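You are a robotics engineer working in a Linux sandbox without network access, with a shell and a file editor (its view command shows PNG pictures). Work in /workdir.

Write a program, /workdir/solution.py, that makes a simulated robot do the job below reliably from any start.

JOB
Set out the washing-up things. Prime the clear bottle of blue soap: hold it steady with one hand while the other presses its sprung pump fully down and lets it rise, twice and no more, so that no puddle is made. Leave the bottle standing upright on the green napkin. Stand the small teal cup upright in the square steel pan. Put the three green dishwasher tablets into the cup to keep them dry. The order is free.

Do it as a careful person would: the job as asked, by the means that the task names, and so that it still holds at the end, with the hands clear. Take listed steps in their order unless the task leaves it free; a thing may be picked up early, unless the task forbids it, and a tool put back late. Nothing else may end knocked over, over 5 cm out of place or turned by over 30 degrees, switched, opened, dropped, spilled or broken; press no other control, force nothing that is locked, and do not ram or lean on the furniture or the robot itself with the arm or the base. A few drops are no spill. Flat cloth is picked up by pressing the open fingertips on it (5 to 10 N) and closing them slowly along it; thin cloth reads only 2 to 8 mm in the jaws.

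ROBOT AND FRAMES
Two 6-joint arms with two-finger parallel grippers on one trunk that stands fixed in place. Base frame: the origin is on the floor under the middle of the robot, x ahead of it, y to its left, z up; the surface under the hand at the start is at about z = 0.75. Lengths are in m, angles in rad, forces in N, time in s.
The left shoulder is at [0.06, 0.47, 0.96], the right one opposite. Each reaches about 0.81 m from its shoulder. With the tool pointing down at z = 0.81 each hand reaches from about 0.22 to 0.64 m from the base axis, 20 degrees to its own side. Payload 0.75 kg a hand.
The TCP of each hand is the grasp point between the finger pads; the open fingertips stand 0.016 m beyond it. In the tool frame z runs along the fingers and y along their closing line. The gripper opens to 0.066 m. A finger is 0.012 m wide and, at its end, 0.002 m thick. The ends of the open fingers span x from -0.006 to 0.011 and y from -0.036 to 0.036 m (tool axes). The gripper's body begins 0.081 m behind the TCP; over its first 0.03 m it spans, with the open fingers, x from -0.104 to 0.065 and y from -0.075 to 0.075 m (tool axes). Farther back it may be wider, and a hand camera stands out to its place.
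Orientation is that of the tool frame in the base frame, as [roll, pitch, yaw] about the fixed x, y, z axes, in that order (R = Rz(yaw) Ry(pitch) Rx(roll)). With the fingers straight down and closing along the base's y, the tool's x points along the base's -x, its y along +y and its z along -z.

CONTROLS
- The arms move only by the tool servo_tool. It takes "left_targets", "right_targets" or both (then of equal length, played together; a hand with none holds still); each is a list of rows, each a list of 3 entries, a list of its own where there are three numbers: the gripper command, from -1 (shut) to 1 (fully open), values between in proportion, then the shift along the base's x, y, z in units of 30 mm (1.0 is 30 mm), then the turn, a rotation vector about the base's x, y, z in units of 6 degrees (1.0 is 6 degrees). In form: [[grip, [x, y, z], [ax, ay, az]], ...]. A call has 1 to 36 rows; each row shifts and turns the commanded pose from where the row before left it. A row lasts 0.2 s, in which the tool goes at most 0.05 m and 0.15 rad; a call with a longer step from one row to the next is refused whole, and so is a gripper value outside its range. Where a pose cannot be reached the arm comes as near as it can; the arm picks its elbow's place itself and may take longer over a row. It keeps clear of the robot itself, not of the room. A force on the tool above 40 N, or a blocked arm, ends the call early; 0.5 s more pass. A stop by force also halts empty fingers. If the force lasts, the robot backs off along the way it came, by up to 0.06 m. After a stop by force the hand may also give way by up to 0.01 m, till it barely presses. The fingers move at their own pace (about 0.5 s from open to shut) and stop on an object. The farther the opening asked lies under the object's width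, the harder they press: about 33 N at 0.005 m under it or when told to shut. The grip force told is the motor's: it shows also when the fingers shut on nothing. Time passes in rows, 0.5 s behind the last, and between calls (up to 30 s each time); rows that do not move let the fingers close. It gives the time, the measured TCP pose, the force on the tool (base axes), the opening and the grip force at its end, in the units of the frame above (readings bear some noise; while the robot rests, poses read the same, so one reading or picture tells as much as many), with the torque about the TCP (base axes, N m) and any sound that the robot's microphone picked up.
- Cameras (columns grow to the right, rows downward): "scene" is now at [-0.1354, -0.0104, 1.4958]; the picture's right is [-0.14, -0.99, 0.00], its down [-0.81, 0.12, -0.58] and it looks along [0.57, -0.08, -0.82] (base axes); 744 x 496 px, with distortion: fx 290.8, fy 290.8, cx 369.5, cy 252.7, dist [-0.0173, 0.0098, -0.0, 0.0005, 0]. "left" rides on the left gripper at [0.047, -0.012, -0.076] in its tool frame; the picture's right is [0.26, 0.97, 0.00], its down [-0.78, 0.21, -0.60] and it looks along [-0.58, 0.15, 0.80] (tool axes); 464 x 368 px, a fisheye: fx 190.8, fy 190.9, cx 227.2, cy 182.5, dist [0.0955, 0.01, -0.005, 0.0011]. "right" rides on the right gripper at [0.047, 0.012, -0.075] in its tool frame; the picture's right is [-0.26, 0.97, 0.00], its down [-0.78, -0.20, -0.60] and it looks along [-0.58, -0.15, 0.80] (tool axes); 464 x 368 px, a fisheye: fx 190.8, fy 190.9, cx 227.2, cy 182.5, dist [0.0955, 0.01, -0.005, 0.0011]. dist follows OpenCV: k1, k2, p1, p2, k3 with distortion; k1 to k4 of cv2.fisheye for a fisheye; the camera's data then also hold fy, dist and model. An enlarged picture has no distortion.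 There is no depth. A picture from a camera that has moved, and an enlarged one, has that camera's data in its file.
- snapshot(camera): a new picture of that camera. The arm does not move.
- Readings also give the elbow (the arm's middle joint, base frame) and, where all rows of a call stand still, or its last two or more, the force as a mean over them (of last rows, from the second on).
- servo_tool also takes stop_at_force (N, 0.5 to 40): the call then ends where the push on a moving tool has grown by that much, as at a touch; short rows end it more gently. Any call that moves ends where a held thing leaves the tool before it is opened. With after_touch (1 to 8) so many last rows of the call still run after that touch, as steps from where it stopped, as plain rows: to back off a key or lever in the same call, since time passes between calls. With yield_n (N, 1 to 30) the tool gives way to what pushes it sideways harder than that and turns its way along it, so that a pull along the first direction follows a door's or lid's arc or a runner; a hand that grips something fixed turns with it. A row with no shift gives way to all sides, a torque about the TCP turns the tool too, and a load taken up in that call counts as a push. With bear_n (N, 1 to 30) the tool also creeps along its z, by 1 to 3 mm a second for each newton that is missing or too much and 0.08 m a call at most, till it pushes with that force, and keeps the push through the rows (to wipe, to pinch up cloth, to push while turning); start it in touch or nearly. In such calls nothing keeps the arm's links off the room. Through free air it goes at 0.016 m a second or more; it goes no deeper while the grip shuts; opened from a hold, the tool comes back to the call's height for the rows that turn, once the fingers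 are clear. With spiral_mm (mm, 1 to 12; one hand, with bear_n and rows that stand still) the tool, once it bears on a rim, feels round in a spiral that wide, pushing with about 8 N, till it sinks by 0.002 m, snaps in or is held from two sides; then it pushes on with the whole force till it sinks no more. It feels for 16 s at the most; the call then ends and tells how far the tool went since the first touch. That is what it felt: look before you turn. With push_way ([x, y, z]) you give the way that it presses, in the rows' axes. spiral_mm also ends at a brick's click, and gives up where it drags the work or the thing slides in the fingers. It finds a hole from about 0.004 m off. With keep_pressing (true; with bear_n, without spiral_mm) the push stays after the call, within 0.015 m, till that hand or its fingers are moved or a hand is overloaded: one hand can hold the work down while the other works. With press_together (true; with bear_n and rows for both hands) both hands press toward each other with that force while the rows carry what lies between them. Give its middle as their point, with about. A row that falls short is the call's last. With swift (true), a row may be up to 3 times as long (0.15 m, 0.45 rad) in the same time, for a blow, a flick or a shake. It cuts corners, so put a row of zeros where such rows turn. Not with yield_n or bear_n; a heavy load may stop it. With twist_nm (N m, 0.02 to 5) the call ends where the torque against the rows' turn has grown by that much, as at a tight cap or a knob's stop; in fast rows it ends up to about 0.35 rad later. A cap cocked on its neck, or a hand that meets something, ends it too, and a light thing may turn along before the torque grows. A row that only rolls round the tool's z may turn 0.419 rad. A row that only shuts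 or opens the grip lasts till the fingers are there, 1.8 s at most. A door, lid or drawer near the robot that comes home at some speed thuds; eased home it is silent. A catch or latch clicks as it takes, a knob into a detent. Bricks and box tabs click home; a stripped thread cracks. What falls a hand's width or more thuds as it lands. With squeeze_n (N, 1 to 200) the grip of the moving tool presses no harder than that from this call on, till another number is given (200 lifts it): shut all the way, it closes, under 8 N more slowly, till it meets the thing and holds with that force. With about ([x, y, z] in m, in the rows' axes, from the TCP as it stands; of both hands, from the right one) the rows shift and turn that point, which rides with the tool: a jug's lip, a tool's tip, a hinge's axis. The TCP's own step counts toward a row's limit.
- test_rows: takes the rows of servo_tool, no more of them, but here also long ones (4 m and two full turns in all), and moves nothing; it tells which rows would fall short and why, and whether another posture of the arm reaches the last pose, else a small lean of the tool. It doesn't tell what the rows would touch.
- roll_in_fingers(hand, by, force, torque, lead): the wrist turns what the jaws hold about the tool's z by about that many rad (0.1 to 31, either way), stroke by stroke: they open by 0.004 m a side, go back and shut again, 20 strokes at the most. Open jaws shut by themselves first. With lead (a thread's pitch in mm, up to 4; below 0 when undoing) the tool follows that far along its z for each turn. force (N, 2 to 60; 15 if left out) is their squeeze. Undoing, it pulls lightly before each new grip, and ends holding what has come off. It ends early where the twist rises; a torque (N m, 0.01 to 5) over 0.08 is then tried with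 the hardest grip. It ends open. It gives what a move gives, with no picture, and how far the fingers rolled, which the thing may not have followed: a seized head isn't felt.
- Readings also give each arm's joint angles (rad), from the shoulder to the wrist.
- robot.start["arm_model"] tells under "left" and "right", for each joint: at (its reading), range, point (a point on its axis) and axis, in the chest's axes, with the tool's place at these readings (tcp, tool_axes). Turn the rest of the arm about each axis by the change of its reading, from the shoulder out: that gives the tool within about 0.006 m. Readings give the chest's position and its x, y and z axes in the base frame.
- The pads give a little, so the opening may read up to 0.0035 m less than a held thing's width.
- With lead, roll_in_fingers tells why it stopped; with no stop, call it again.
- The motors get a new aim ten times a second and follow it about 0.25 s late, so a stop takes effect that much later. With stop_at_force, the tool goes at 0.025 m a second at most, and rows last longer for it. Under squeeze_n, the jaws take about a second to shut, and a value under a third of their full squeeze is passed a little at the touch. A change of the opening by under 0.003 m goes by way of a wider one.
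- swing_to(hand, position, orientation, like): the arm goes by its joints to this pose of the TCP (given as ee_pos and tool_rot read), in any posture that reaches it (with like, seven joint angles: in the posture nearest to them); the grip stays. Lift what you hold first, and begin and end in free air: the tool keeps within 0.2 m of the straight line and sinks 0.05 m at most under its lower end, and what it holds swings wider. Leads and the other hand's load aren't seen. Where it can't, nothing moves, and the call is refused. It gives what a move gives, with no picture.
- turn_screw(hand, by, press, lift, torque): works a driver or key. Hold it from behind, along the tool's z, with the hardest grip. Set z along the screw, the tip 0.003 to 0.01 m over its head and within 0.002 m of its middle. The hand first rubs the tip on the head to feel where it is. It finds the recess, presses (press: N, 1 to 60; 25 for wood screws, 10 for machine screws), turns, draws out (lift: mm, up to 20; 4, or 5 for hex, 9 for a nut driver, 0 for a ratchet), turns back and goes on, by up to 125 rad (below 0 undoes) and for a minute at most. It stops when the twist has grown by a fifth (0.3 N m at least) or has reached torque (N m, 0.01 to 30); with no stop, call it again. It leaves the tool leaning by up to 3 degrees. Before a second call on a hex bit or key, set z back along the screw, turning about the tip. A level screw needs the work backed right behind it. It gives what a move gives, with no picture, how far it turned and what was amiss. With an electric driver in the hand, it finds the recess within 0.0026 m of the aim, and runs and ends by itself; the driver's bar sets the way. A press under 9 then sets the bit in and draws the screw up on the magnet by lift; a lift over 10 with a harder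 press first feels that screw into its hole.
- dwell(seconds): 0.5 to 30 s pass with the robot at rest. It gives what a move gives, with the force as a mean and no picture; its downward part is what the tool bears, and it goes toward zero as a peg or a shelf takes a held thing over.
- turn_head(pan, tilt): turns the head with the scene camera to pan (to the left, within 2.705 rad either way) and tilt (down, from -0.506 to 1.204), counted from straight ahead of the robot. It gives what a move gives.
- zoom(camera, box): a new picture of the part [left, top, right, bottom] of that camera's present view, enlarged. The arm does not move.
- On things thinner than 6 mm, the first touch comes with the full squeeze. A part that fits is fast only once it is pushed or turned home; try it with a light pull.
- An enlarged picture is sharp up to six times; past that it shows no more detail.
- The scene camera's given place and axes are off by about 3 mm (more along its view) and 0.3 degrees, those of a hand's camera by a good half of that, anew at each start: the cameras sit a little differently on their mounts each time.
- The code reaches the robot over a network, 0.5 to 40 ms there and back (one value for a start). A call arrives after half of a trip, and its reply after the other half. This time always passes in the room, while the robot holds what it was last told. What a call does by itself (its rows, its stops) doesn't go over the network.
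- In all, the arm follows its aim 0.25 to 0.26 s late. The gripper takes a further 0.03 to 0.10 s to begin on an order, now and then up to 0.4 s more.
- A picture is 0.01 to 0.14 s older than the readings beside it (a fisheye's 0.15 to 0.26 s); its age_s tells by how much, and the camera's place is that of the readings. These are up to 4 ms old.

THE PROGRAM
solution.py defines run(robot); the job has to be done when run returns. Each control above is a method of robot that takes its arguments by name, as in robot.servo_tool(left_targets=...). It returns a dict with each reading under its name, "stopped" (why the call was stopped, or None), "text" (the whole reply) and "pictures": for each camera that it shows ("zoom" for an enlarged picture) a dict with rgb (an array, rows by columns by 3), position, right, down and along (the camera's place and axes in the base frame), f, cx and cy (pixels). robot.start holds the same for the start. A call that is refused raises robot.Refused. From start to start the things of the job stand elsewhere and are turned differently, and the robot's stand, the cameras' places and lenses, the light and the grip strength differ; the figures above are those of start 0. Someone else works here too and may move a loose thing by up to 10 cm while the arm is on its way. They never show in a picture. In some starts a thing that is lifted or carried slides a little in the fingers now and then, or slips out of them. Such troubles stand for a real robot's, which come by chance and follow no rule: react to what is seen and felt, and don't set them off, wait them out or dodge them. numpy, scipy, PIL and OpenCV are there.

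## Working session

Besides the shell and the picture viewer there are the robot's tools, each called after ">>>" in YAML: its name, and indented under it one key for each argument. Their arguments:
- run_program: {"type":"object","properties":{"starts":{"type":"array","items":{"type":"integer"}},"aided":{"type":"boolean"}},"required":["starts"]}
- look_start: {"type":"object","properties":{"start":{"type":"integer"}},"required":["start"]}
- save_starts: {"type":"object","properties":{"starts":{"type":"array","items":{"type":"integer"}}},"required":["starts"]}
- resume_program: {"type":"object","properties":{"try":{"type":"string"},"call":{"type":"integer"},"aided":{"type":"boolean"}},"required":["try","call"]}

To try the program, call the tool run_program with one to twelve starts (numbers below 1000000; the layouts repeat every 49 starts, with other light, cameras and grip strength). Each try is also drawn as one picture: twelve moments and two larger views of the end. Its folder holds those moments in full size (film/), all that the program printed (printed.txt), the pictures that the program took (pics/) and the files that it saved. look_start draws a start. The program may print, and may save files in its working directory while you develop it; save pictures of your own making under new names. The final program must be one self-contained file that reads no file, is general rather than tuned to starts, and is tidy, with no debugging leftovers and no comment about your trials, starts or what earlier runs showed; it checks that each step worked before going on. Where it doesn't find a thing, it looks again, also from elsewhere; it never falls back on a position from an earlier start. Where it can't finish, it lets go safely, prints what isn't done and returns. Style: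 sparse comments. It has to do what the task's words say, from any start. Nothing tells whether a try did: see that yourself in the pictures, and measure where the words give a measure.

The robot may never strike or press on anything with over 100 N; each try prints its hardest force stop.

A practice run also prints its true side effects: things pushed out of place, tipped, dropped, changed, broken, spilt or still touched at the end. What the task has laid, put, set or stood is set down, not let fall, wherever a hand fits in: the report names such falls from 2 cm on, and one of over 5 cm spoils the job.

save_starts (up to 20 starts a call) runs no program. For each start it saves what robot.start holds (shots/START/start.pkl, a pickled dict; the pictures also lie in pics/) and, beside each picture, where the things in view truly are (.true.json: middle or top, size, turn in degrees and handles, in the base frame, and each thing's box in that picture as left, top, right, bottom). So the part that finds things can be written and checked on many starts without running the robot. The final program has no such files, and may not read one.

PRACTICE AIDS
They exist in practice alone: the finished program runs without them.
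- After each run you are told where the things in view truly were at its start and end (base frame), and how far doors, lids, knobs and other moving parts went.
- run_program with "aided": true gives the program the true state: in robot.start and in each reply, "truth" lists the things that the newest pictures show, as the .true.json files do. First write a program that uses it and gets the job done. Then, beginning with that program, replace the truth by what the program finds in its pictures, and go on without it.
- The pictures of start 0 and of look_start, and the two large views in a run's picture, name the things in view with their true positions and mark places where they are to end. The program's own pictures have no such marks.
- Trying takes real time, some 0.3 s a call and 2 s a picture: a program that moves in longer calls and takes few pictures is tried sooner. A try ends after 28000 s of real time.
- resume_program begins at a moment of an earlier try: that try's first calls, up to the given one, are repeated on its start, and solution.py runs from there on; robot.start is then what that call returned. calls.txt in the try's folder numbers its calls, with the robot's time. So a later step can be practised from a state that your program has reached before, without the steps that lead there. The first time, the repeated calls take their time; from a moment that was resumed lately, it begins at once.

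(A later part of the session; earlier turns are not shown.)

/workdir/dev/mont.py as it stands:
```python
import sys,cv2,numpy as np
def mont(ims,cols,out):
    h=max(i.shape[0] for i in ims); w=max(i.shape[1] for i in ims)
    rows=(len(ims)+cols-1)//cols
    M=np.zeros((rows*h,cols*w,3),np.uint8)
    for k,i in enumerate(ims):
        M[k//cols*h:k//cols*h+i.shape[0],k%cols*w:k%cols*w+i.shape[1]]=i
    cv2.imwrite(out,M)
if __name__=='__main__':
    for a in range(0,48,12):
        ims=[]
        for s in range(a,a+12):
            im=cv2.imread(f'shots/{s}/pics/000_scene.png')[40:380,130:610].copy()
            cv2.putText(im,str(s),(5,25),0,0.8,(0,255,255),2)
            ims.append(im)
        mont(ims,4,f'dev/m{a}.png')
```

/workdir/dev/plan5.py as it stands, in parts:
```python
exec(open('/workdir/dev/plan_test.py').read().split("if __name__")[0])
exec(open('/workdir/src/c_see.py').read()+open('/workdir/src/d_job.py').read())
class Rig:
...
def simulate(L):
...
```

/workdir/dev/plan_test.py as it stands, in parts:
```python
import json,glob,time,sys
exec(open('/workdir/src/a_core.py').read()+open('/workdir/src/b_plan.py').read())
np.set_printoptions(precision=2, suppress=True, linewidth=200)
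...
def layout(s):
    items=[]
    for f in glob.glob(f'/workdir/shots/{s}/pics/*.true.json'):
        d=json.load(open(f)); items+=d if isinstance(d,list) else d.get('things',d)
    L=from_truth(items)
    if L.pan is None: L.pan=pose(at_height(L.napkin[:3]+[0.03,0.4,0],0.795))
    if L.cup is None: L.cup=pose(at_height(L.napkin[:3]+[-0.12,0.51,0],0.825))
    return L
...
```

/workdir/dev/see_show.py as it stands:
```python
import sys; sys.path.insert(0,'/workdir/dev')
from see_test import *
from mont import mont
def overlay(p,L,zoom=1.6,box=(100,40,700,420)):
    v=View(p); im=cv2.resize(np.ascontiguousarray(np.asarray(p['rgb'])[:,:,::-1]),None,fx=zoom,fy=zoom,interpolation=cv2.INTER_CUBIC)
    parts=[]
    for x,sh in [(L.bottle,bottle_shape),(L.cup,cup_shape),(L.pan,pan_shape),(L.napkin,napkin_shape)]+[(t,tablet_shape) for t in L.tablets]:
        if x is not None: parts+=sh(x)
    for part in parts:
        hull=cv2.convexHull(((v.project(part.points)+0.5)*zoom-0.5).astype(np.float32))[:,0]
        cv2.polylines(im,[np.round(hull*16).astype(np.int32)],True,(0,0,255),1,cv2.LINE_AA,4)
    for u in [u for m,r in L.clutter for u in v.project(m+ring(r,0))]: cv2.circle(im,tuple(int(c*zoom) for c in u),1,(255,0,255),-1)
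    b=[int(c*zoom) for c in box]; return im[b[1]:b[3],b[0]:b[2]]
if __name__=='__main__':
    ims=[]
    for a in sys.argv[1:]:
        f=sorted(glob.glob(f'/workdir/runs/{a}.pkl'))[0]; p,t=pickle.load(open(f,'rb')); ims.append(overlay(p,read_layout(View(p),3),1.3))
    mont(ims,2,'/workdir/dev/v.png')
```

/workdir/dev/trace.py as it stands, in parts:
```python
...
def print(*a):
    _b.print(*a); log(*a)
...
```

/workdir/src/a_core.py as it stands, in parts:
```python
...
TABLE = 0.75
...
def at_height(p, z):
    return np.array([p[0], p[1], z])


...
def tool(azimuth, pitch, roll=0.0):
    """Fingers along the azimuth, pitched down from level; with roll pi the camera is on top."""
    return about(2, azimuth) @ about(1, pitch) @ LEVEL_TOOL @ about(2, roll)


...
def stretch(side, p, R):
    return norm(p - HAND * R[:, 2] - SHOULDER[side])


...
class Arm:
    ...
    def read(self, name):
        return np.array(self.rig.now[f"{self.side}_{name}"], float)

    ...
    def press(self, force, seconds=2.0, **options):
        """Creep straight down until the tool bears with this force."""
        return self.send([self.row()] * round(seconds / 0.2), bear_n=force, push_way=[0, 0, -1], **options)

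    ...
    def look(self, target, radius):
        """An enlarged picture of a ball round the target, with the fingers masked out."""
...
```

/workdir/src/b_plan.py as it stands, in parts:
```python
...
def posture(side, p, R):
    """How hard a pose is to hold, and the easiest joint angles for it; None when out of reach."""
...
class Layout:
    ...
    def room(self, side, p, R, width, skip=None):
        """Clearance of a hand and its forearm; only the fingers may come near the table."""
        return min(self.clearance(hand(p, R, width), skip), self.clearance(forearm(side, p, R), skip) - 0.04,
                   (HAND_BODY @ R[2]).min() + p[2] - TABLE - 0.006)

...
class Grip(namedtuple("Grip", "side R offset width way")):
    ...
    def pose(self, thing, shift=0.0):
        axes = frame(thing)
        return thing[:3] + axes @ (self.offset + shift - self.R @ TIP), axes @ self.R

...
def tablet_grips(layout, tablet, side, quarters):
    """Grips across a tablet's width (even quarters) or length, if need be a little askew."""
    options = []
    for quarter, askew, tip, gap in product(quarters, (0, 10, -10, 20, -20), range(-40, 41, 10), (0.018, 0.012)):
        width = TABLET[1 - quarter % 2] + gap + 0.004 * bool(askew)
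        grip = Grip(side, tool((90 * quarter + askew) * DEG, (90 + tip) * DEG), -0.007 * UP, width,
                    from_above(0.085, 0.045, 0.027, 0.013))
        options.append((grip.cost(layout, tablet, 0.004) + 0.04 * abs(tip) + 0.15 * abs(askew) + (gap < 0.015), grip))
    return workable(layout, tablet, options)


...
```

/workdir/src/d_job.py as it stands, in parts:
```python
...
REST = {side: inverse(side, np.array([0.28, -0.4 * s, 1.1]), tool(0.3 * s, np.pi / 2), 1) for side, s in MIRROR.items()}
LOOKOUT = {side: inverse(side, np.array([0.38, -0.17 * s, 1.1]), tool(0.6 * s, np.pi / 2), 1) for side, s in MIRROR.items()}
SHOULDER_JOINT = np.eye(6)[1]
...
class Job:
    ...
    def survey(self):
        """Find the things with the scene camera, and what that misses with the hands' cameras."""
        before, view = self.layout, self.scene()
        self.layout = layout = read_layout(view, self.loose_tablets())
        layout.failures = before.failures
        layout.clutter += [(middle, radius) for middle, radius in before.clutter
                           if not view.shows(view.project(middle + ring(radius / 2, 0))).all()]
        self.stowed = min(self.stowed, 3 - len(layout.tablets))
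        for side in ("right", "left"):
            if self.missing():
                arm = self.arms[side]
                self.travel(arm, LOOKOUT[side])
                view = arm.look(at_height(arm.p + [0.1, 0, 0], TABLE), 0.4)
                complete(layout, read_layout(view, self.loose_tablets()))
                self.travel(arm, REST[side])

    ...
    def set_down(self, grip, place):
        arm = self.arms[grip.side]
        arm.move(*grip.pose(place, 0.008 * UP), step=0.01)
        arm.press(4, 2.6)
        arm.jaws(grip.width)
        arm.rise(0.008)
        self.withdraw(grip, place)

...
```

```bash
cd /workdir; cut -c1-190 runs/024_start200/trace.txt | grep -v ' go c' | head -150
```

```text
SURVEY s001 {'bot': '470 -30 219', 'cup': '404 256 0', 'pan': '552 143 -0', 'nap': '520 -258 8'} ['354 -20 132', '414 132 100', '248 194 128'] [([400.1, -286.5], 42)] gap 43.7
   truth bot 470 -32 750 t0; pump 0.0; nap 520 -260 1.00; cup 400 250 750 t0; tab 415 129 750 t0; tab 248 190 750 t0; tab 354 -22 750 t0; key 400 -280 748 t4
CARRY t=3 call 5 the bottle right lift 0.034 to [394.6 -82.6] turn 59
 r jaws[0.06] c6 p [ 281.2 -398.9 1094.5] w 60.0 g 0.0 F [5.4 2.2 0.5] | 
  d002 see bot jump [-1.7 -6.7 -2.7] lean/yaw [-0.7  1.8 -0. ] q 0.83
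  d003 see bot jump [ 1.1 -1.2 -0.7] lean/yaw [-0.7  2.1 -0. ] q 0.75
  d004 see bot jump [ 1.  -0.2 -0.8] lean/yaw [-1.1  1.9  0. ] q 0.71
  d005 see bot jump [-0.9  0.8 -0.2] lean/yaw [-0.7  2.   0. ] q 0.67
  FINAL bot err [ 0.4 -1.3 -1.6] q 0.62 pitch 62 stretch 0.532
 r jaws[0.0] c18 p [479.  -35.1 924.6] w 37.6 g 22.8 F [-2.6 -1.1  5.4] | bot 471 -31 750 t1; pump 0.1
  d006 INHAND bot [-1.   0.2  1.9] lean [1.  1.5] q 0.64 
  d007 INHAND bot [-1.2  0.2  1.8] lean [-0.   1.8] q 0.71 
  d008 INHAND bot [-1.6 -0.3  2.4] lean [-0.   1.3] q 0.71 
 r press[4.0, 2.6] c28 p [394.4 -83.9 927.3] w 37.6 g 23.2 F [3.5 1.7 7.5] | bot 390 -88 750 t2; pump 0.2
 r jaws[0.06] c29 p [394.1 -84.1 927.4] w 59.7 g 0.1 F [-3.2 -3.2 -2.1] | bot 388 -90 750 t0
 r rise[0.008] c31 p [393.5 -85.2 935.3] w 59.7 g 0.1 F [-2.4 -2.1 -7.4] | 
SURVEY s009 {'bot': '388 -88 277', 'cup': '405 256 0', 'pan': '552 143 -0', 'nap': '520 -258 8'} ['354 -20 132', '414 132 100', '248 194 128'] [([400.1, -286.5], 42)] gap -2.3
   truth bot 388 -90 750 t0; pump 0.0; nap 520 -260 1.00; cup 400 250 750 t0; tab 415 129 750 t0; tab 248 190 750 t0; tab 354 -22 750 t0; key 400 -280 748 t4
PRIME t=42 call 35 
 l jaws[0.0] c36 p [ 280.8  399.4 1095.4] w 0.0 g 17.5 F [ 5.6 -1.3  2.7] | 
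 r jaws[0.06] c37 p [ 282.7 -398.2 1094.5] w 59.7 g 0.1 F [8.1 3.9 3.4] | 
  d010 see bot jump [ 1.2 -2.9  1.8] lean/yaw [ 0.4  0.3 -0. ] q 0.77
  d011 see bot jump [0.6 2.6 0.7] lean/yaw [0.5 0.3 0. ] q 0.78
  d012 see bot jump [ 0.3 -1.4 -1.2] lean/yaw [0.3 0.2 0. ] q 0.80
  FINAL bot err [-2.2  0.7  1.3] q 0.77 pitch 26 stretch 0.377
 r press[10] c48 p [ 394.6 -108.5  920.5] w 59.7 g 0.6 F [-7.1 -2.7 15.7] | 
  pump depth -1.7 tips [-0.6 -4.  20.6] Fh [-7.1 -2.7 15.7] 
  d013 see bot jump [ -5.4 -19.7   9.1] lean/yaw [-3.4 -1.1  0. ] q 0.83
  d014 see bot jump [-1.2 -2.5  0.3] lean/yaw [-4.2 -1.1 -0. ] q 0.87
  d015 see bot jump [-0.7  5.6 -5.4] lean/yaw [-3.6 -0.8 -0. ] q 0.85
  d016 see bot jump [0.1 1.5 1.9] lean/yaw [-3.7 -0.8 -0. ] q 0.86
  FINAL bot err [-1.7  1.8  4.3] q 0.85 pitch 51 stretch 0.547
 l press[12] c62 p [379.4 -92.4 956.5] w 0.0 g 17.4 F [ 4.2 -7.  15.7] | pump 13.0; nap 519 -260 1.00
  pump depth 11.8 tips [-0.  -4.5 20.5] Fh [-3.3 -0.5 13.7] 
 l rise[0.028] c65 p [377.7 -90.3 984.7] w 0.0 g 17.6 F [-10.1  17.8  -5.8] | 
  pump depth -1.6 tips [-0.4 -4.8 20.6] Fh [-2.1 -1.1 14.3] 
  d017 see bot jump [ 0.2 -0.2  1.2] lean/yaw [-3.5 -0.6 -0. ] q 0.83
 l press[12] c69 p [378.  -94.3 956.3] w 0.0 g 17.9 F [ 2.2 -5.2 16.7] | bot 388 -91 750 t0
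  pump depth 11.9 tips [ 1.3 -4.4 20.3] Fh [-1.9 -0.9 13.8] 
 l rise[0.028] c72 p [375.1 -93.  984.1] w 0.0 g 18.1 F [-11.1  21.4  -5.7] | 
  pump depth -1.7 tips [ 0.3 -4.6 20.4] Fh [-2.6 -1.1 13.9] 
 r rise[0.01] c79 p [ 391.  -112.1  932.7] w 59.7 g 0.2 F [ 0.7  1.  -8.8] | 
SURVEY s018 {'bot': '389 -88 276', 'cup': '405 256 0', 'pan': '552 143 -0', 'nap': '520 -258 8'} ['248 194 128', '354 -20 132', '414 132 100'] [([400.1, -286.5], 42)] gap -3.0
   truth bot 388 -90 750 t0; pump 0.0; nap 519 -260 1.00; cup 400 250 750 t0; tab 415 129 750 t0; tab 248 190 750 t0; tab 354 -22 750 t0; key 400 -280 748 t4
CARRY t=91 call 84 the bottle right lift 0.018 to [ 519.7 -258.1] turn 4
 r jaws[0.06] c85 p [ 281.9 -399.  1092.3] w 59.7 g 0.1 F [ 5.   0.5 -4.6] | 
  d019 see bot jump [-2.5 -4.5 -2.4] lean/yaw [-0.3  1.3  0. ] q 0.89
  d020 see bot jump [ 0.  -0.9  0.4] lean/yaw [-1.   1.4  0. ] q 0.87
  d021 see bot jump [ 0.9  0.9 -1.4] lean/yaw [-1.   1.6 -0. ] q 0.72
  d022 see bot jump [ 1.2 -0.2  1.1] lean/yaw [-0.2  1.5  0. ] q 0.76
  FINAL bot err [ 0.6  0.5 -2.2] q 0.76 pitch 80 stretch 0.507
 r jaws[0.0] c97 p [389.4 -88.  924.9] w 37.6 g 22.4 F [ 8.5  9.  14.2] | bot 386 -89 750 t1; pump 0.2
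  d023 INHAND bot [-1.1 -0.1  2.7] lean [-0.5  0.3] q 0.80 
  d024 INHAND bot [-0.8 -0.1  3.3] lean [-0.3  0.2] q 0.75 
  d025 INHAND bot [-0.9  0.4  1.1] lean [-1.2  0.8] q 0.74 
 r press[4.0, 2.6] c106 p [ 520.3 -256.7  925.3] w 37.6 g 22.6 F [ 1.6 -0.5  9. ] | bot 519 -261 750 t1; nap 520 -260 1.00
 r jaws[0.06] c107 p [ 520.5 -256.7  926. ] w 60.5 g 0.0 F [-4.1 -0.5 -0.3] | bot 519 -261 750 t0
 r rise[0.008] c109 p [ 518.1 -257.   937.1] w 60.5 g 0.1 F [-10.1  -4.1  -5.5] | 
SURVEY s026 {'bot': '518 -259 282', 'cup': '405 256 0', 'pan': '552 143 -0', 'nap': '520 -258 8'} ['354 -20 136', '414 132 100', '248 194 120'] [([400.1, -286.5], 42)] gap -187.4
   truth bot 519 -261 750 t0; pump 0.0; nap 519 -260 1.00; cup 400 250 750 t0; tab 415 129 750 t0; tab 248 190 750 t0; tab 354 -22 750 t0; key 400 -280 748 t4
FETCH t=124 call 114 
 l jaws[0.044] c115 p [ 281.   399.9 1095.4] w 44.4 g 0.1 F [ 5.6 -1.4  2.6] | 
  d027 see tab jump [ -0.5 -18.6  -0.2] lean/yaw [-0.  -0.   7.4] q 1.00
  d028 see tab jump [-0.3 -2.1  0. ] lean/yaw [-0.  -0.   0.7] q 1.00
  d029 see tab jump [-3.   3.8 -2.8] lean/yaw [-0.1 -0.1 -0.1] q 1.00
  d030 see tab jump [-1.   1.9  0.1] lean/yaw [-0.1 -0.1 -0.1] q 0.96
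  d031 see tab jump [0.  0.8 1.1] lean/yaw [-0.2 -0.2  0.3] q 0.80
  FINAL tab err [-0.6  2.1 -0.2] q 0.79 pitch 90 stretch 0.346
 l jaws[0.0] c129 p [247.5 178.8 771.8] w 25.0 g 23.0 F [ 0.3 -1.9  7.8] | tab 251 192 750 t0
  d032 INHAND tab [-0.9  0.6  4.1] lean [ 0. -0.] q 0.96 tab 250 186 813 t1
DELIVER t=138 call 131 
  d033 see cup jump [  0.9 -18.3  -6.3] lean/yaw [-0.3 -0.3  0. ] q 0.52
  d034 see cup jump [-3.8  0.7  9.2] lean/yaw [-0.7 -1.1 -0. ] q 0.99
  d035 see cup jump [-1.6  3.3 -3. ] lean/yaw [-1.5 -2.7  0. ] q 0.92
  d036 see cup jump [-0.3  0.7  1.3] lean/yaw [-1.9 -3.4 -0. ] q 1.00
  d037 see cup jump [-0.9  0.5 -0.1] lean/yaw [-2.  -3.4  0. ] q 1.00
  FINAL cup err [0.3 0.6 1. ] q 0.96 pitch 86 stretch 0.402
 l jaws[0.03] c146 p [400.2 241.5 822.8] w 32.0 g 0.1 F [-0.5 -0.5  7.8] | tab 402 249 754 t0
 l jaws[0.006] c147 p [400.4 241.8 822.6] w 6.0 g 0.0 F [-0.1  0.5  5.4] | 
SURVEY s038 {'bot': '518 -259 282', 'cup': '405 256 0', 'pan': '552 143 -0', 'nap': '520 -258 8'} ['354 -20 136', '414 132 100'] [([400.1, -286.5], 42)] gap -187.4
   truth bot 519 -261 750 t0; pump 0.0; nap 519 -260 1.00; cup 400 250 750 t0; tab 415 129 750 t0; tab 402 249 754 t0; tab 354 -22 750 t0; key 400 -280 748 t4
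FETCH t=152 call 151 
 l jaws[0.044] c152 p [ 283.5  397.9 1094.8] w 43.9 g 0.1 F [11.1 -4.4  4.6] | 
  d039 see tab jump [ -3.9 -18.    2.8] lean/yaw [-0.  -0.   0.2] q 1.00
  d040 see tab jump [-1.8 -2.2  0.7] lean/yaw [-0.1 -0.1  0.5] q 1.00
  d041 see tab jump [-0.3  3.9 -3.7] lean/yaw [-0.1 -0.1  0. ] q 0.81
  d042 see tab jump [-1.   2.9 -0.9] lean/yaw [-0.1 -0.1  0.1] q 0.79
  d043 see tab jump [0.5 1.1 0.1] lean/yaw [-0.1 -0.1 -0.1] q 0.77
  FINAL tab err [-0.3  0.4 -1. ] q 0.73 pitch 80 stretch 0.546
 l jaws[0.0] c166 p [347.4 -32.1 771.8] w 25.0 g 22.7 F [-6.5 11.4  4.1] | tab 355 -22 750 t0
  d044 INHAND tab [ 1.  -0.3  4.9] lean [-0. -0.] q 0.98 
DELIVER t=166 call 168 
  d045 see cup jump [  0.9 -18.2  -5.9] lean/yaw [-0.2 -0.3  0. ] q 0.52
  d046 see cup jump [-3.3  0.4  8.3] lean/yaw [-0.4 -0.5  0. ] q 1.00
  d047 see cup jump [-2.   3.6 -0.2] lean/yaw [-1.  -1.5  0. ] q 0.86
  d048 see cup jump [-0.4  0.5 -0.8] lean/yaw [-1.7 -3.2 -0. ] q 1.00
  d049 see cup jump [-1.1  0.3  0.2] lean/yaw [-1.8 -3.5  0. ] q 0.95
  FINAL cup err [ 0.8 -1.6  0.3] q 0.96 pitch 86 stretch 0.402
 l jaws[0.03] c183 p [399.3 239.2 826.5] w 29.9 g 0.0 F [ 0.4 -0.3  4.2] | tab 397 250 770 t0
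 l jaws[0.006] c184 p [399.4 239.4 826.3] w 6.1 g 0.1 F [ 3.4 -2.1  4.6] | 
SURVEY s050 {'bot': '518 -259 282', 'cup': '405 256 0', 'pan': '552 143 -0', 'nap': '520 -258 8'} ['414 132 100'] [([400.1, -286.5], 42)] gap -187.4
   truth bot 519 -261 750 t0; pump 0.0; nap 519 -260 1.00; cup 400 250 750 t0; tab 415 129 750 t0; tab 402 249 754 t0; tab 397 250 770 t0; key 400 -280 748 t4
CARRY t=181 call 188 the tablet left lift 0.063 to [300.  60.] turn 0
 l jaws[0.054] c189 p [ 283.2  398.  1094.7] w 54.2 g 0.1 F [ 7.8 -4.7  3.9] | 
  d051 see tab jump [  3.1 -21.3   2.6] lean/yaw [-0.  -0.   3.7] q 1.00
  d052 see tab jump [-2.3 -1.  -1.4] lean/yaw [-0.  -0.   0.6] q 1.00
  d053 see tab jump [-1.8  3.7 -2.8] lean/yaw [-0.1 -0.  -0.6] q 0.98
  d054 see tab jump [-0.9  2.5  0.2] lean/yaw [-0.1 -0.  -0. ] q 0.96
  d055 see tab jump [-0.3  0.5  1.7] lean/yaw [-0.1 -0.   0. ] q 0.92
  FINAL tab err [-0.3 -0.3  1.2] q 0.82 pitch 80 stretch 0.477
 l jaws[0.0] c204 p [404.9 116.6 772.9] w 35.4 g 22.7 F [-4.8  5.5  4.5] | 
  d056 INHAND tab [-0.2 -1.9  1. ] lean [-0.  0.] q 0.89 
  d057 INHAND tab [-0.2 -1.8  0.8] lean [-0. -0.] q 0.90 
  d058 INHAND tab [-0.1 -1.6  1.2] lean [-0.  0.] q 0.87 
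 l press[4.0, 2.6] c212 p [293.7  44.8 771.5] w 35.4 g 23.5 F [-0.2 -0.7 10.6] | tab 307 58 750 t0
 l jaws[0.054] c213 p [293.   46.1 768. ] w 54.2 g 0.1 F [-0.1 -1.6  5.1] | 
 l rise[0.008] c215 p [290.2  53.5 775.7] w 54.2 g 0.1 F [ 2.1 -8.2 -8.7] | tab 307 59 750 t0
SURVEY s059 {'bot': '518 -259 282', 'cup': '405 256 0', 'pan': '552 143 -0', 'nap': '520 -258 8'} ['308 62 100'] [([400.1, -286.5], 42)] gap -187.4
   truth bot 519 -261 750 t0; pump 0.0; nap 519 -260 1.00; cup 400 250 750 t0; tab 307 59 750 t0; tab 402 249 754 t0; tab 397 250 770 t0; key 400 -280 748 t4
FETCH t=213 call 220 
 l jaws[0.044] c221 p [ 283.2  398.4 1094.8] w 44.4 g 0.1 F [ 7.6 -3.6  3.2] | 
  d060 see tab jump [ -1.1 -19.3   0.2] lean/yaw [-0.  -0.   3.2] q 1.00
  d061 see tab jump [-2.1 -0.8 -0.9] lean/yaw [-0.  -0.   0.6] q 1.00
  d062 see tab jump [-1.1  3.9 -1.4] lean/yaw [-0.  -0.1 -0.2] q 1.00
  d063 see tab jump [-1.5  2.6 -1.3] lean/yaw [-0.1 -0.1  0.1] q 0.96
  d064 see tab jump [0.1 0.5 1.4] lean/yaw [-0.1 -0.1  0.5] q 0.83
  FINAL tab err [-0.3  1.4  0.7] q 0.78 pitch 90 stretch 0.488
 l jaws[0.0] c235 p [304.4  46.7 772.4] w 25.0 g 23.1 F [-0.3 -2.2  7.3] | tab 310 60 750 t0
  d065 INHAND tab [-2.   3.7  8.2] lean [-0. -0.] q 0.48 
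DELIVER t=226 call 237 
  d066 see cup jump [  1.  -15.1   3. ] lean/yaw [-0.3 -0.4  0. ] q 0.73
  d067 see cup jump [-3.4 -2.4  1.7] lean/yaw [-0.7 -0.9  0. ] q 1.00
  d068 see cup jump [-1.7  3.4 -3.7] lean/yaw [-1.3 -2.2 -0. ] q 0.91
  d069 see cup jump [-0.2  0.6  0.3] lean/yaw [-1.9 -3.2  0. ] q 1.00
  d070 see cup jump [-2.5 -0.  -0.4] lean/yaw [-1.8 -3.4  0. ] q 0.99
  FINAL cup err [ 0.4 -1.1 -0.6] q 0.96 pitch 86 stretch 0.404
 l jaws[0.03] c252 p [399.2 239.8 831.7] w 29.9 g 0.0 F [ 3.7 -1.9  5.9] | tab 401 246 786 t0; tab 398 250 770 t0
 l jaws[0.006] c253 p [398.1 240.3 830.8] w 6.1 g 0.2 F [-5.7  4.6  2.1] | 
SURVEY s071 {'bot': '518 -259 282', 'cup': '400 253 0', 'pan': '552 143 -0', 'nap': '520 -258 8'} [] [([400.1, -286.5], 42)] gap -187.3
   truth bot 519 -261 750 t0; pump 0.0; nap 519 -260 1.00; cup 400 250 750 t0; tab 401 246 786 t0; tab 402 249 754 t0; tab 398 250 770 t0; key 400 -280 748 t4
CARRY t=240 call 257 the cup left lift 0.063 to [539.6 151.1] turn -0
 l jaws[0.02] c258 p [ 283.5  399.  1094.8] w 20.1 g 0.1 F [11.7 -4.1  5.6] | 
  d072 see cup jump [  2.6 -13.6   5.9] lean/yaw [-0.3 -0.7  0. ] q 1.00
  d073 see cup jump [-0.4 -1.8  1.3] lean/yaw [-0.4 -1.5 -0. ] q 1.00
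  d074 see cup jump [-2.4  2.  -3.8] lean/yaw [-1.7 -2.7 -0. ] q 1.00
  d075 see cup jump [-1.5  2.2  0.3] lean/yaw [-2. -3.  0.] q 1.00
  FINAL cup err [ 1.5 -0.   0.3] q 0.99 pitch 86 stretch 0.370
 l jaws[0.0] c271 p [374.6 262.2 828.1] w 4.6 g 23.0 F [-0.2 -0.4  7.9] | cup 399 251 750 t0; tab 398 248 786 t0; tab 400 250 754 t0; tab 397 251 770 t0
  d076 INHAND cup [-1.6 -0.4 -0.1] lean [0.3 1.3] q 0.82 
  d077 INHAND cup [-1.7 -0.5 -0. ] lean [0.3 1.2] q 0.77 
```

View /workdir/runs/024_start200/film.png

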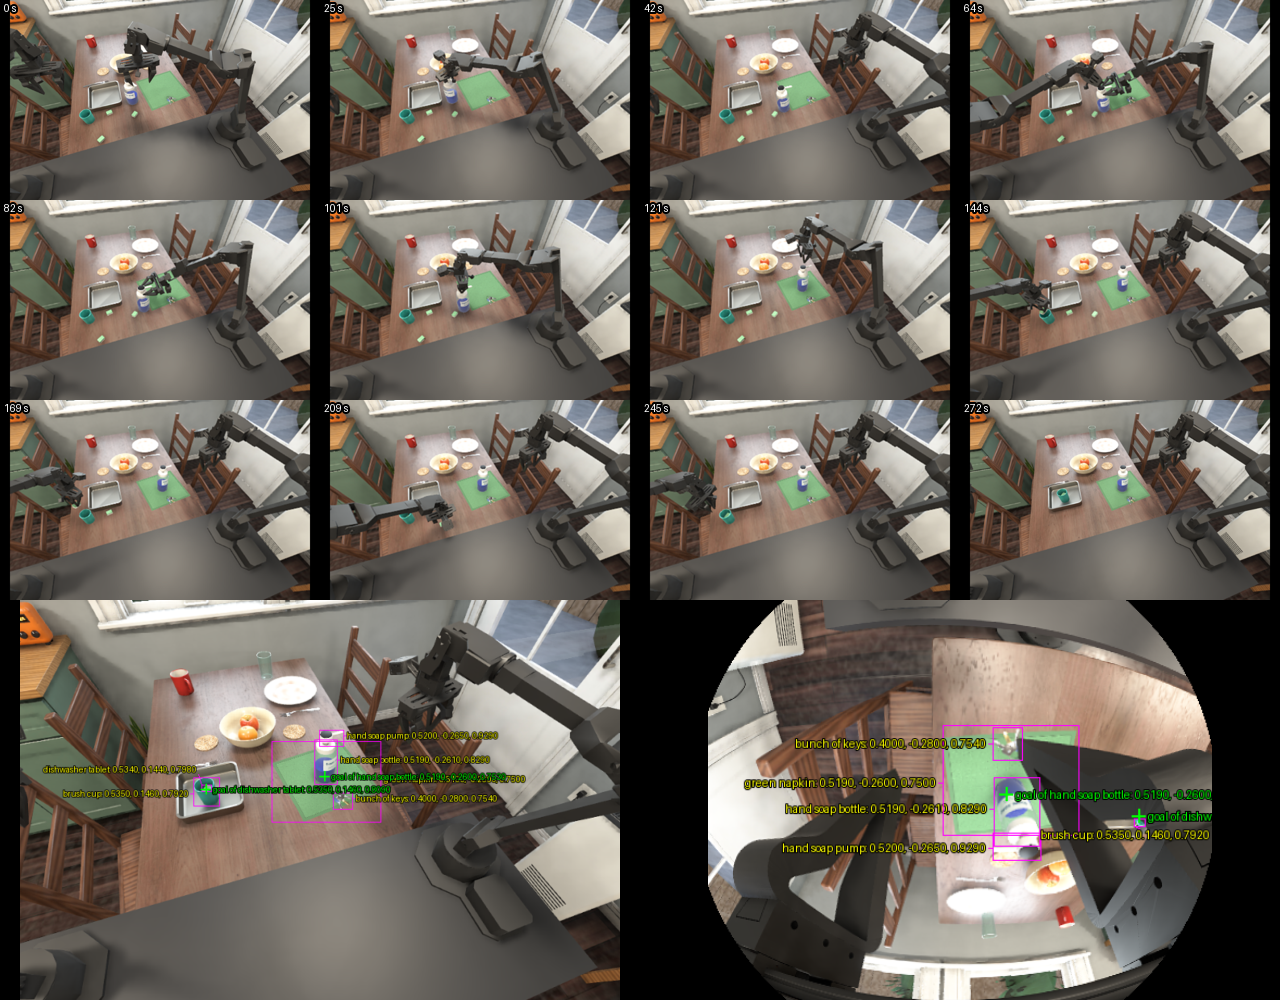

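```bash
cd /workdir && for s in 202 205; do echo == $s; cut -c1-220 runs/024_start$s/trace.txt | grep -B7 -A8 'Looking again'; done; grep -A1 SURVEY runs/024_start202/trace.txt | head -12 | cut -c1-230; grep -c . runs/024_start202/trace.txt
```

```text
== 202
FETCH t=157 call 153 
 l jaws[0.044] c154 p [ 283.  399. 1096.] w 44.3 g 0.1 F [-0.8  0.6 -1.9] | 
 l go c156 off [-0.1 -0.8  1.5] w 44.3 | 
  d037 see tab jump [ 1.4  0.4 -0.1] lean/yaw [0.  0.  1.4] q 1.00
 l go c158 off [-0.6  3.4 -0.5] w 44.3 | tab 328 150 750 t0
  d038 see tab jump [ 2.9 14.7 -1.7] lean/yaw [ 0.   0.  -2.1] q 0.21
  d039 see pal jump [ 3.4 13.4 -1.4] lean/yaw [ 0.  -0.  -2.1] q 0.18
Looking again: the tablet is not where it was.
 l jaws[0.044] c160 p [344.7  92.6 818.5] w 44.3 g 0.1 F [ 2.1 -4.1  5.2] | tab 325 167 750 t0
 l rise[0.01] c162 p [339.9  99.5 828. ] w 44.3 g 0.1 F [-2.9  3.8 -9.6] | 
 l go c163 off [ 2.5 -2.3  2.9] w 44.3 | 
SURVEY s040 {'bot': '574 -210 21', 'cup': '453 301 0', 'pan': '603 190 -0', 'nap': '573 -211 7'} ['326 166 120', '568 52 24'] [([452.0, -237.0], 41), ([678.0, -333.0], 64)] gap -187.1
   truth bot 573 -211 750 t0; pump 0.0; nap 565 -208 1.00; cup 449 300 750 t0; tab 447 301 754 t0; tab 325 167 750 t0; tab 565 52 750 t0; key 450 -230 748 t4
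FETCH t=171 call 165 
 l jaws[0.044] c166 p [ 282.3  399.1 1095.4] w 44.3 g 0.1 F [ 6.6 -2.8  4.3] | 
 l go c168 off [-0.6 -0.  -0.1] w 44.3 | 
== 205
FETCH t=156 call 148 
 l jaws[0.044] c149 p [ 280.7  399.7 1095.4] w 43.9 g 0.0 F [5.7 0.1 3.3] | 
 l go c151 off [ 0.2 -0.4 -0.8] w 43.9 | 
  d034 see tab jump [ 0.6 -1.6 -0.4] lean/yaw [0.  0.  0.9] q 1.00
 l go c153 off [-1.8  2.8  0.4] w 43.9 | tab 355 108 750 t0
  d035 see tab jump [-3.7 -2.3  5.5] lean/yaw [0. 0. 0.] q 0.00
  d036 see pal jump [-11.4   0.8 -14.9] lean/yaw [ 0.  0. -0.] q 0.23
Looking again: the tablet is not where it was.
 l jaws[0.044] c155 p [380.4  52.3 819.1] w 43.9 g 0.0 F [ 3.9 -4.3  4.8] | tab 341 140 750 t0
 l rise[0.01] c158 p [376.   57.8 836.3] w 43.9 g 0.1 F [-2.4  3.8 -8.2] | 
 l go c159 off [ 2.7 -5.9  2.7] w 43.9 | 
SURVEY s037 {'bot': '573 -253 242', 'cup': '450 250 0', 'pan': '597 140 0', 'nap': '569 -258 8'} ['338 140 164', '430 142 44', '344 -36 108'] [([449.8, -285.6], 41)] gap -184.1
   truth bot 576 -256 750 t0; pump 0.0; nap 570 -260 1.00; cup 450 250 750 t0; tab 434 141 750 t0; tab 346 -38 750 t0; tab 341 140 750 t0; key 450 -280 748 t4
FETCH t=171 call 161 
 l jaws[0.044] c162 p [ 283.1  398.5 1095.9] w 43.9 g 0.2 F [ 8.7 -4.9  5.3] | 
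 l go c166 off [ 0.5 -1.1  0.3] w 43.9 | 
SURVEY s001 {'bot': '427 63 88', 'cup': '453 301 0', 'pan': '603 190 0', 'nap': '572 -210 8'} ['342 92 120', '360 192 132'] [([452.0, -237.0], 41)] gap 101.0
   truth bot 425 62 750 t0; pump 0.0; nap 570 -210 1.00; cup 450 300 750 t0; tab 358 191 750 t0; tab 341 91 750 t0; tab 565 52 750 t0; key 450 -230 748 t4
SURVEY s002 {'bot': None, 'cup': None, 'pan': None, 'nap': '560 -195 10'} ['318 94 120', '542 60 24', '326 194 140'] [([439.3, -227.6], 40), ([704.0, -202.0], 30)] 
   truth bot 425 62 750 t0; pump 0.0; nap 570 -210 1.00; cup 450 300 750 t0; tab 358 191 750 t0; tab 341 91 750 t0; tab 565 52 750 t0; key 450 -230 748 t4
--
SURVEY s010 {'bot': '368 -129 13', 'cup': '454 301 0', 'pan': '603 190 -0', 'nap': '572 -210 8'} ['344 92 120', '568 52 24', '360 192 132'] [([451.3, -237.6], 40)] gap 1.6
   truth bot 367 -130 750 t0; pump 0.0; nap 570 -210 1.00; cup 450 300 750 t0; tab 358 191 750 t0; tab 341 91 750 t0; tab 565 52 750 t0; key 450 -230 748 t4
--
SURVEY s018 {'bot': '368 -128 13', 'cup': '453 301 0', 'pan': '603 190 -0', 'nap': '572 -210 8'} ['344 92 120', '360 192 132', '568 52 24'] [([451.3, -237.6], 40)] gap 1.6
   truth bot 367 -130 750 t0; pump 0.0; nap 570 -210 1.00; cup 450 300 750 t0; tab 358 191 750 t0; tab 341 91 750 t0; tab 565 52 750 t0; key 450 -230 748 t4
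--
SURVEY s026 {'bot': '574 -210 21', 'cup': '452 300 0', 'pan': '603 190 -0', 'nap': '573 -211 7'} ['342 92 120', '568 52 24', '360 192 132'] [([453.8, -237.6], 41), ([678.0, -333.0], 64)] gap -187.1
198
```

```bash
cd /workdir && cut -c1-200 runs/024_start202/trace.txt | grep -A32 'CARRY t=9\|CARRY t=10' | grep -v ' see ' | head -30; python dev/see_show.py '024*202/s026' '024*202/s002' 2>&1 | tail -3
```

```text
CARRY t=99 call 91 the bottle right lift 0.018 to [ 572.3 -209.8] turn 7
 r jaws[0.06] c92 p [ 281.7 -398.6 1091.6] w 60.0 g 0.1 F [ 3.8  1.7 -6. ] | 
 r go c94 off [ 0.3  0.4 -2.4] w 60.0 | 
 r go c96 off [-2.8 -1.5  1.8] w 60.0 | 
 r go c98 off [ 0.8 -1.  -2.8] w 60.0 | 
 r go c100 off [ 0.3 -1.1  1.7] w 60.0 | 
 r go c102 off [ 1.  -0.1  1.2] w 60.2 | 
  FINAL bot err [ 0.  -0.3 -0.4] q 0.68 pitch 72 stretch 0.432
 r jaws[0.0] c104 p [ 373.4 -133.6  924. ] w 37.4 g 33.0 F [-5.  -6.8  3.4] | bot 367 -129 750 t1; pump 0.3
 r go c106 off [ 0.7 -1.3 -0.3] w 37.4 | bot 368 -131 766 t0
  d023 INHAND bot [-0.2 -0.2  0.4] lean [0.6 0.1] q 0.72 
 r go c108 off [-1.8  1.  -2. ] w 37.4 | bot 488 -113 763 t1
  d024 INHAND bot [ 0.  -0.1  0.4] lean [0.6 0. ] q 0.75 
 r go c110 off [-1.9  2.9  0.2] w 37.4 | bot 568 -210 765 t1
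  d025 INHAND bot [ 0.  -0.4  0.2] lean [0.6 0.1] q 0.76 
 r press[4.0, 2.6] c113 p [ 577.5 -215.6  925.1] w 37.4 g 33.2 F [9.3 4.4 9.7] | bot 573 -216 750 t1; pump 0.2
 r jaws[0.06] c114 p [ 577.9 -216.5  925.6] w 60.4 g 0.0 F [8.4 4.5 3.3] | bot 571 -211 750 t0; nap 569 -210 1.00
 r rise[0.008] c116 p [ 575.  -217.7  933.3] w 60.4 g 0.0 F [-10.2  -5.3  -5.6] | bot 573 -211 750 t0; nap 565 -208 1.00
 r go c117 off [-1.4  3.4 -3.2] w 60.4 | 
 r go c118 off [ 2.5 -2.4  2.5] w 60.4 | 
SURVEY s026 {'bot': '574 -210 21', 'cup': '452 300 0', 'pan': '603 190 -0', 'nap': '573 -211 7'} ['342 92 120', '568 52 24', '360 192 132'] [([453.8, -237.6], 41), ([678.0, -333.0], 64)] gap -187.1
   truth bot 573 -211 750 t0; pump 0.0; nap 565 -208 1.00; cup 450 300 750 t0; tab 358 191 750 t0; tab 341 91 750 t0; tab 565 52 750 t0; key 450 -230 748 t4
FETCH t=130 call 120 
 l jaws[0.044] c121 p [ 280.9  400.  1096.2] w 43.8 g 0.0 F [5.7 0.5 1.8] | 
 l go c123 off [-0.3 -0.7  0.7] w 43.8 | 
 l go c125 off [ 0.8  5.2 -1.1] w 43.8 | 
 l go c127 off [-2.8 -2.4 -0.6] w 43.8 | 
```

View /workdir/dev/v.png

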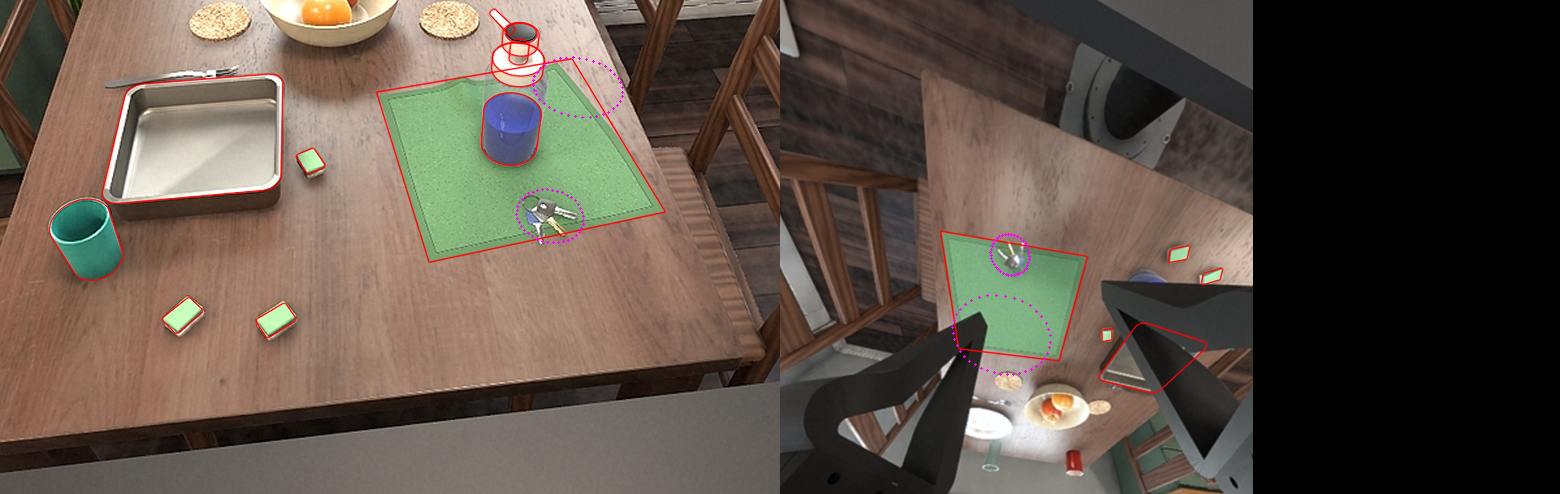

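```bash
cd /workdir && python - <<'EOF'
s=open('src/b_plan.py').read()
s=s.replace("range(-40, 41, 10), (0.018, 0.012))","(-45, *range(-40, 41, 10), 45), (0.018, 0.012))")
open('src/b_plan.py','w').write(s)
s=open('src/d_job.py').read()
s=s.replace("np.array([0.38, -0.17 * s, 1.1]), tool(0.6 * s, np.pi / 2), 1)","np.array([0.4, -0.15 * s, 1.1]), tool(0.5 * s, 1.1), 1)")
s=s.replace("arm.look(at_height(arm.p + [0.1, 0, 0], TABLE), 0.4)","arm.look(np.array([0.45, arm.p[1] / 3, TABLE]), 0.33)")
s=s.replace("arm.press(4, 2.6)","arm.press(2, 2.0)")
open('src/d_job.py','w').write(s)
EOF
cat > dev/t6.py <<'EOF'
exec(open('/workdir/dev/plan5.py').read().split("if __name__=='__main__'")[0])
print(LOOKOUT)
for s in (6,26,3):
    L=layout(s); out,u=simulate(L); print(out,u)
    L0=layout(s); t=max(L0.tablets,key=lambda t:t[0]); L.tablets=[t]; L.cup=L0.cup
    for side in ('left','right'):
      for c,g in islice(tablet_grips(L,t,side,range(4)),3):
        p,R=g.pose(t); print(side,'%.1f'%c,'stretch %.3f pitch %.0f camtop %d'%(stretch(side,p,R),np.degrees(np.arcsin(-R[2,2])),R[2,0]>0),posture(side,p,R)[1],g.width,'room %.3f'%L.room(side,p,R,g.width,t))
EOF
python dev/t6.py 2>&1 | sed 's/np.float64//g'
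```

```text
{'left': array([ 0.82,  0.07,  1.42, -0.15,  1.2 ,  0.34]), 'right': array([ 0.82,  0.07,  1.42, -0.15,  1.2 ,  0.34])}
['bot(-19,10) rd-66p50 t-81 l18', 'PRIME ld22p27/rd37p45', 'bot(0,0) rd-37p70 t-8 l18', 'T', 'T', 'tab rd154p45 t337 l63', 'T', 'cup ld-96p90 t0 l63'] []
right 9.7 stretch 0.579 pitch 45 camtop 0 [ 0.82  1.16  0.8  -0.12  0.41  0.15] 0.048 room 0.011
right 9.7 stretch 0.583 pitch 45 camtop 0 [ 0.86  1.18  0.74 -0.43  0.49  0.59] 0.048 room 0.006
right 10.5 stretch 0.579 pitch 45 camtop 0 [ 0.82  1.16  0.8  -0.12  0.41  0.15] 0.041999999999999996 room 0.013
['bot(-19,10) rd-35p70 t38 l18', 'PRIME ld17p27/rd37p45', 'bot(0,0) rd-33p80 t-8 l18', 'T', 'T', 'tab rd125p45 t387 l63', 'T', 'cup ld-51p80 t0 l63'] []
right 6.5 stretch 0.565 pitch 50 camtop 0 [ 0.66  1.07  0.93  0.66  0.65 -1.05] 0.048 room 0.017
right 6.6 stretch 0.572 pitch 45 camtop 0 [ 0.61  1.12  0.87  0.86  0.76 -1.36] 0.048 room 0.013
right 6.7 stretch 0.555 pitch 45 camtop 0 [ 0.65  1.05  1.03  0.88  0.57 -1.26] 0.048 room 0.013
['bot(-19,10) rd-55p80 t-70 l18', 'PRIME ld22p27/rd37p45', 'bot(0,0) rd-38p80 t-8 l18', 'T', 'T', 'tab ld128p70 t298 l63', 'T', 'cup ld93p90 t0 l63'] []
left 8.1 stretch 0.590 pitch 70 camtop 1 [0.82 1.15 0.65 0.08 1.   2.92] 0.057999999999999996 room 0.005
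left 8.9 stretch 0.590 pitch 70 camtop 1 [0.82 1.15 0.65 0.08 1.   2.92] 0.052000000000000005 room 0.007
right 1.7 stretch 0.555 pitch 70 camtop 0 [ 0.79  0.96  1.03 -0.03  0.81  0.07] 0.044 room 0.026
right 2.0 stretch 0.521 pitch 60 camtop 0 [ 0.79  0.87  1.27 -0.07  0.48  0.11] 0.044 room 0.032
right 2.7 stretch 0.555 pitch 70 camtop 0 [ 0.79  0.96  1.03 -0.03  0.81  0.07] 0.038 room 0.029
```

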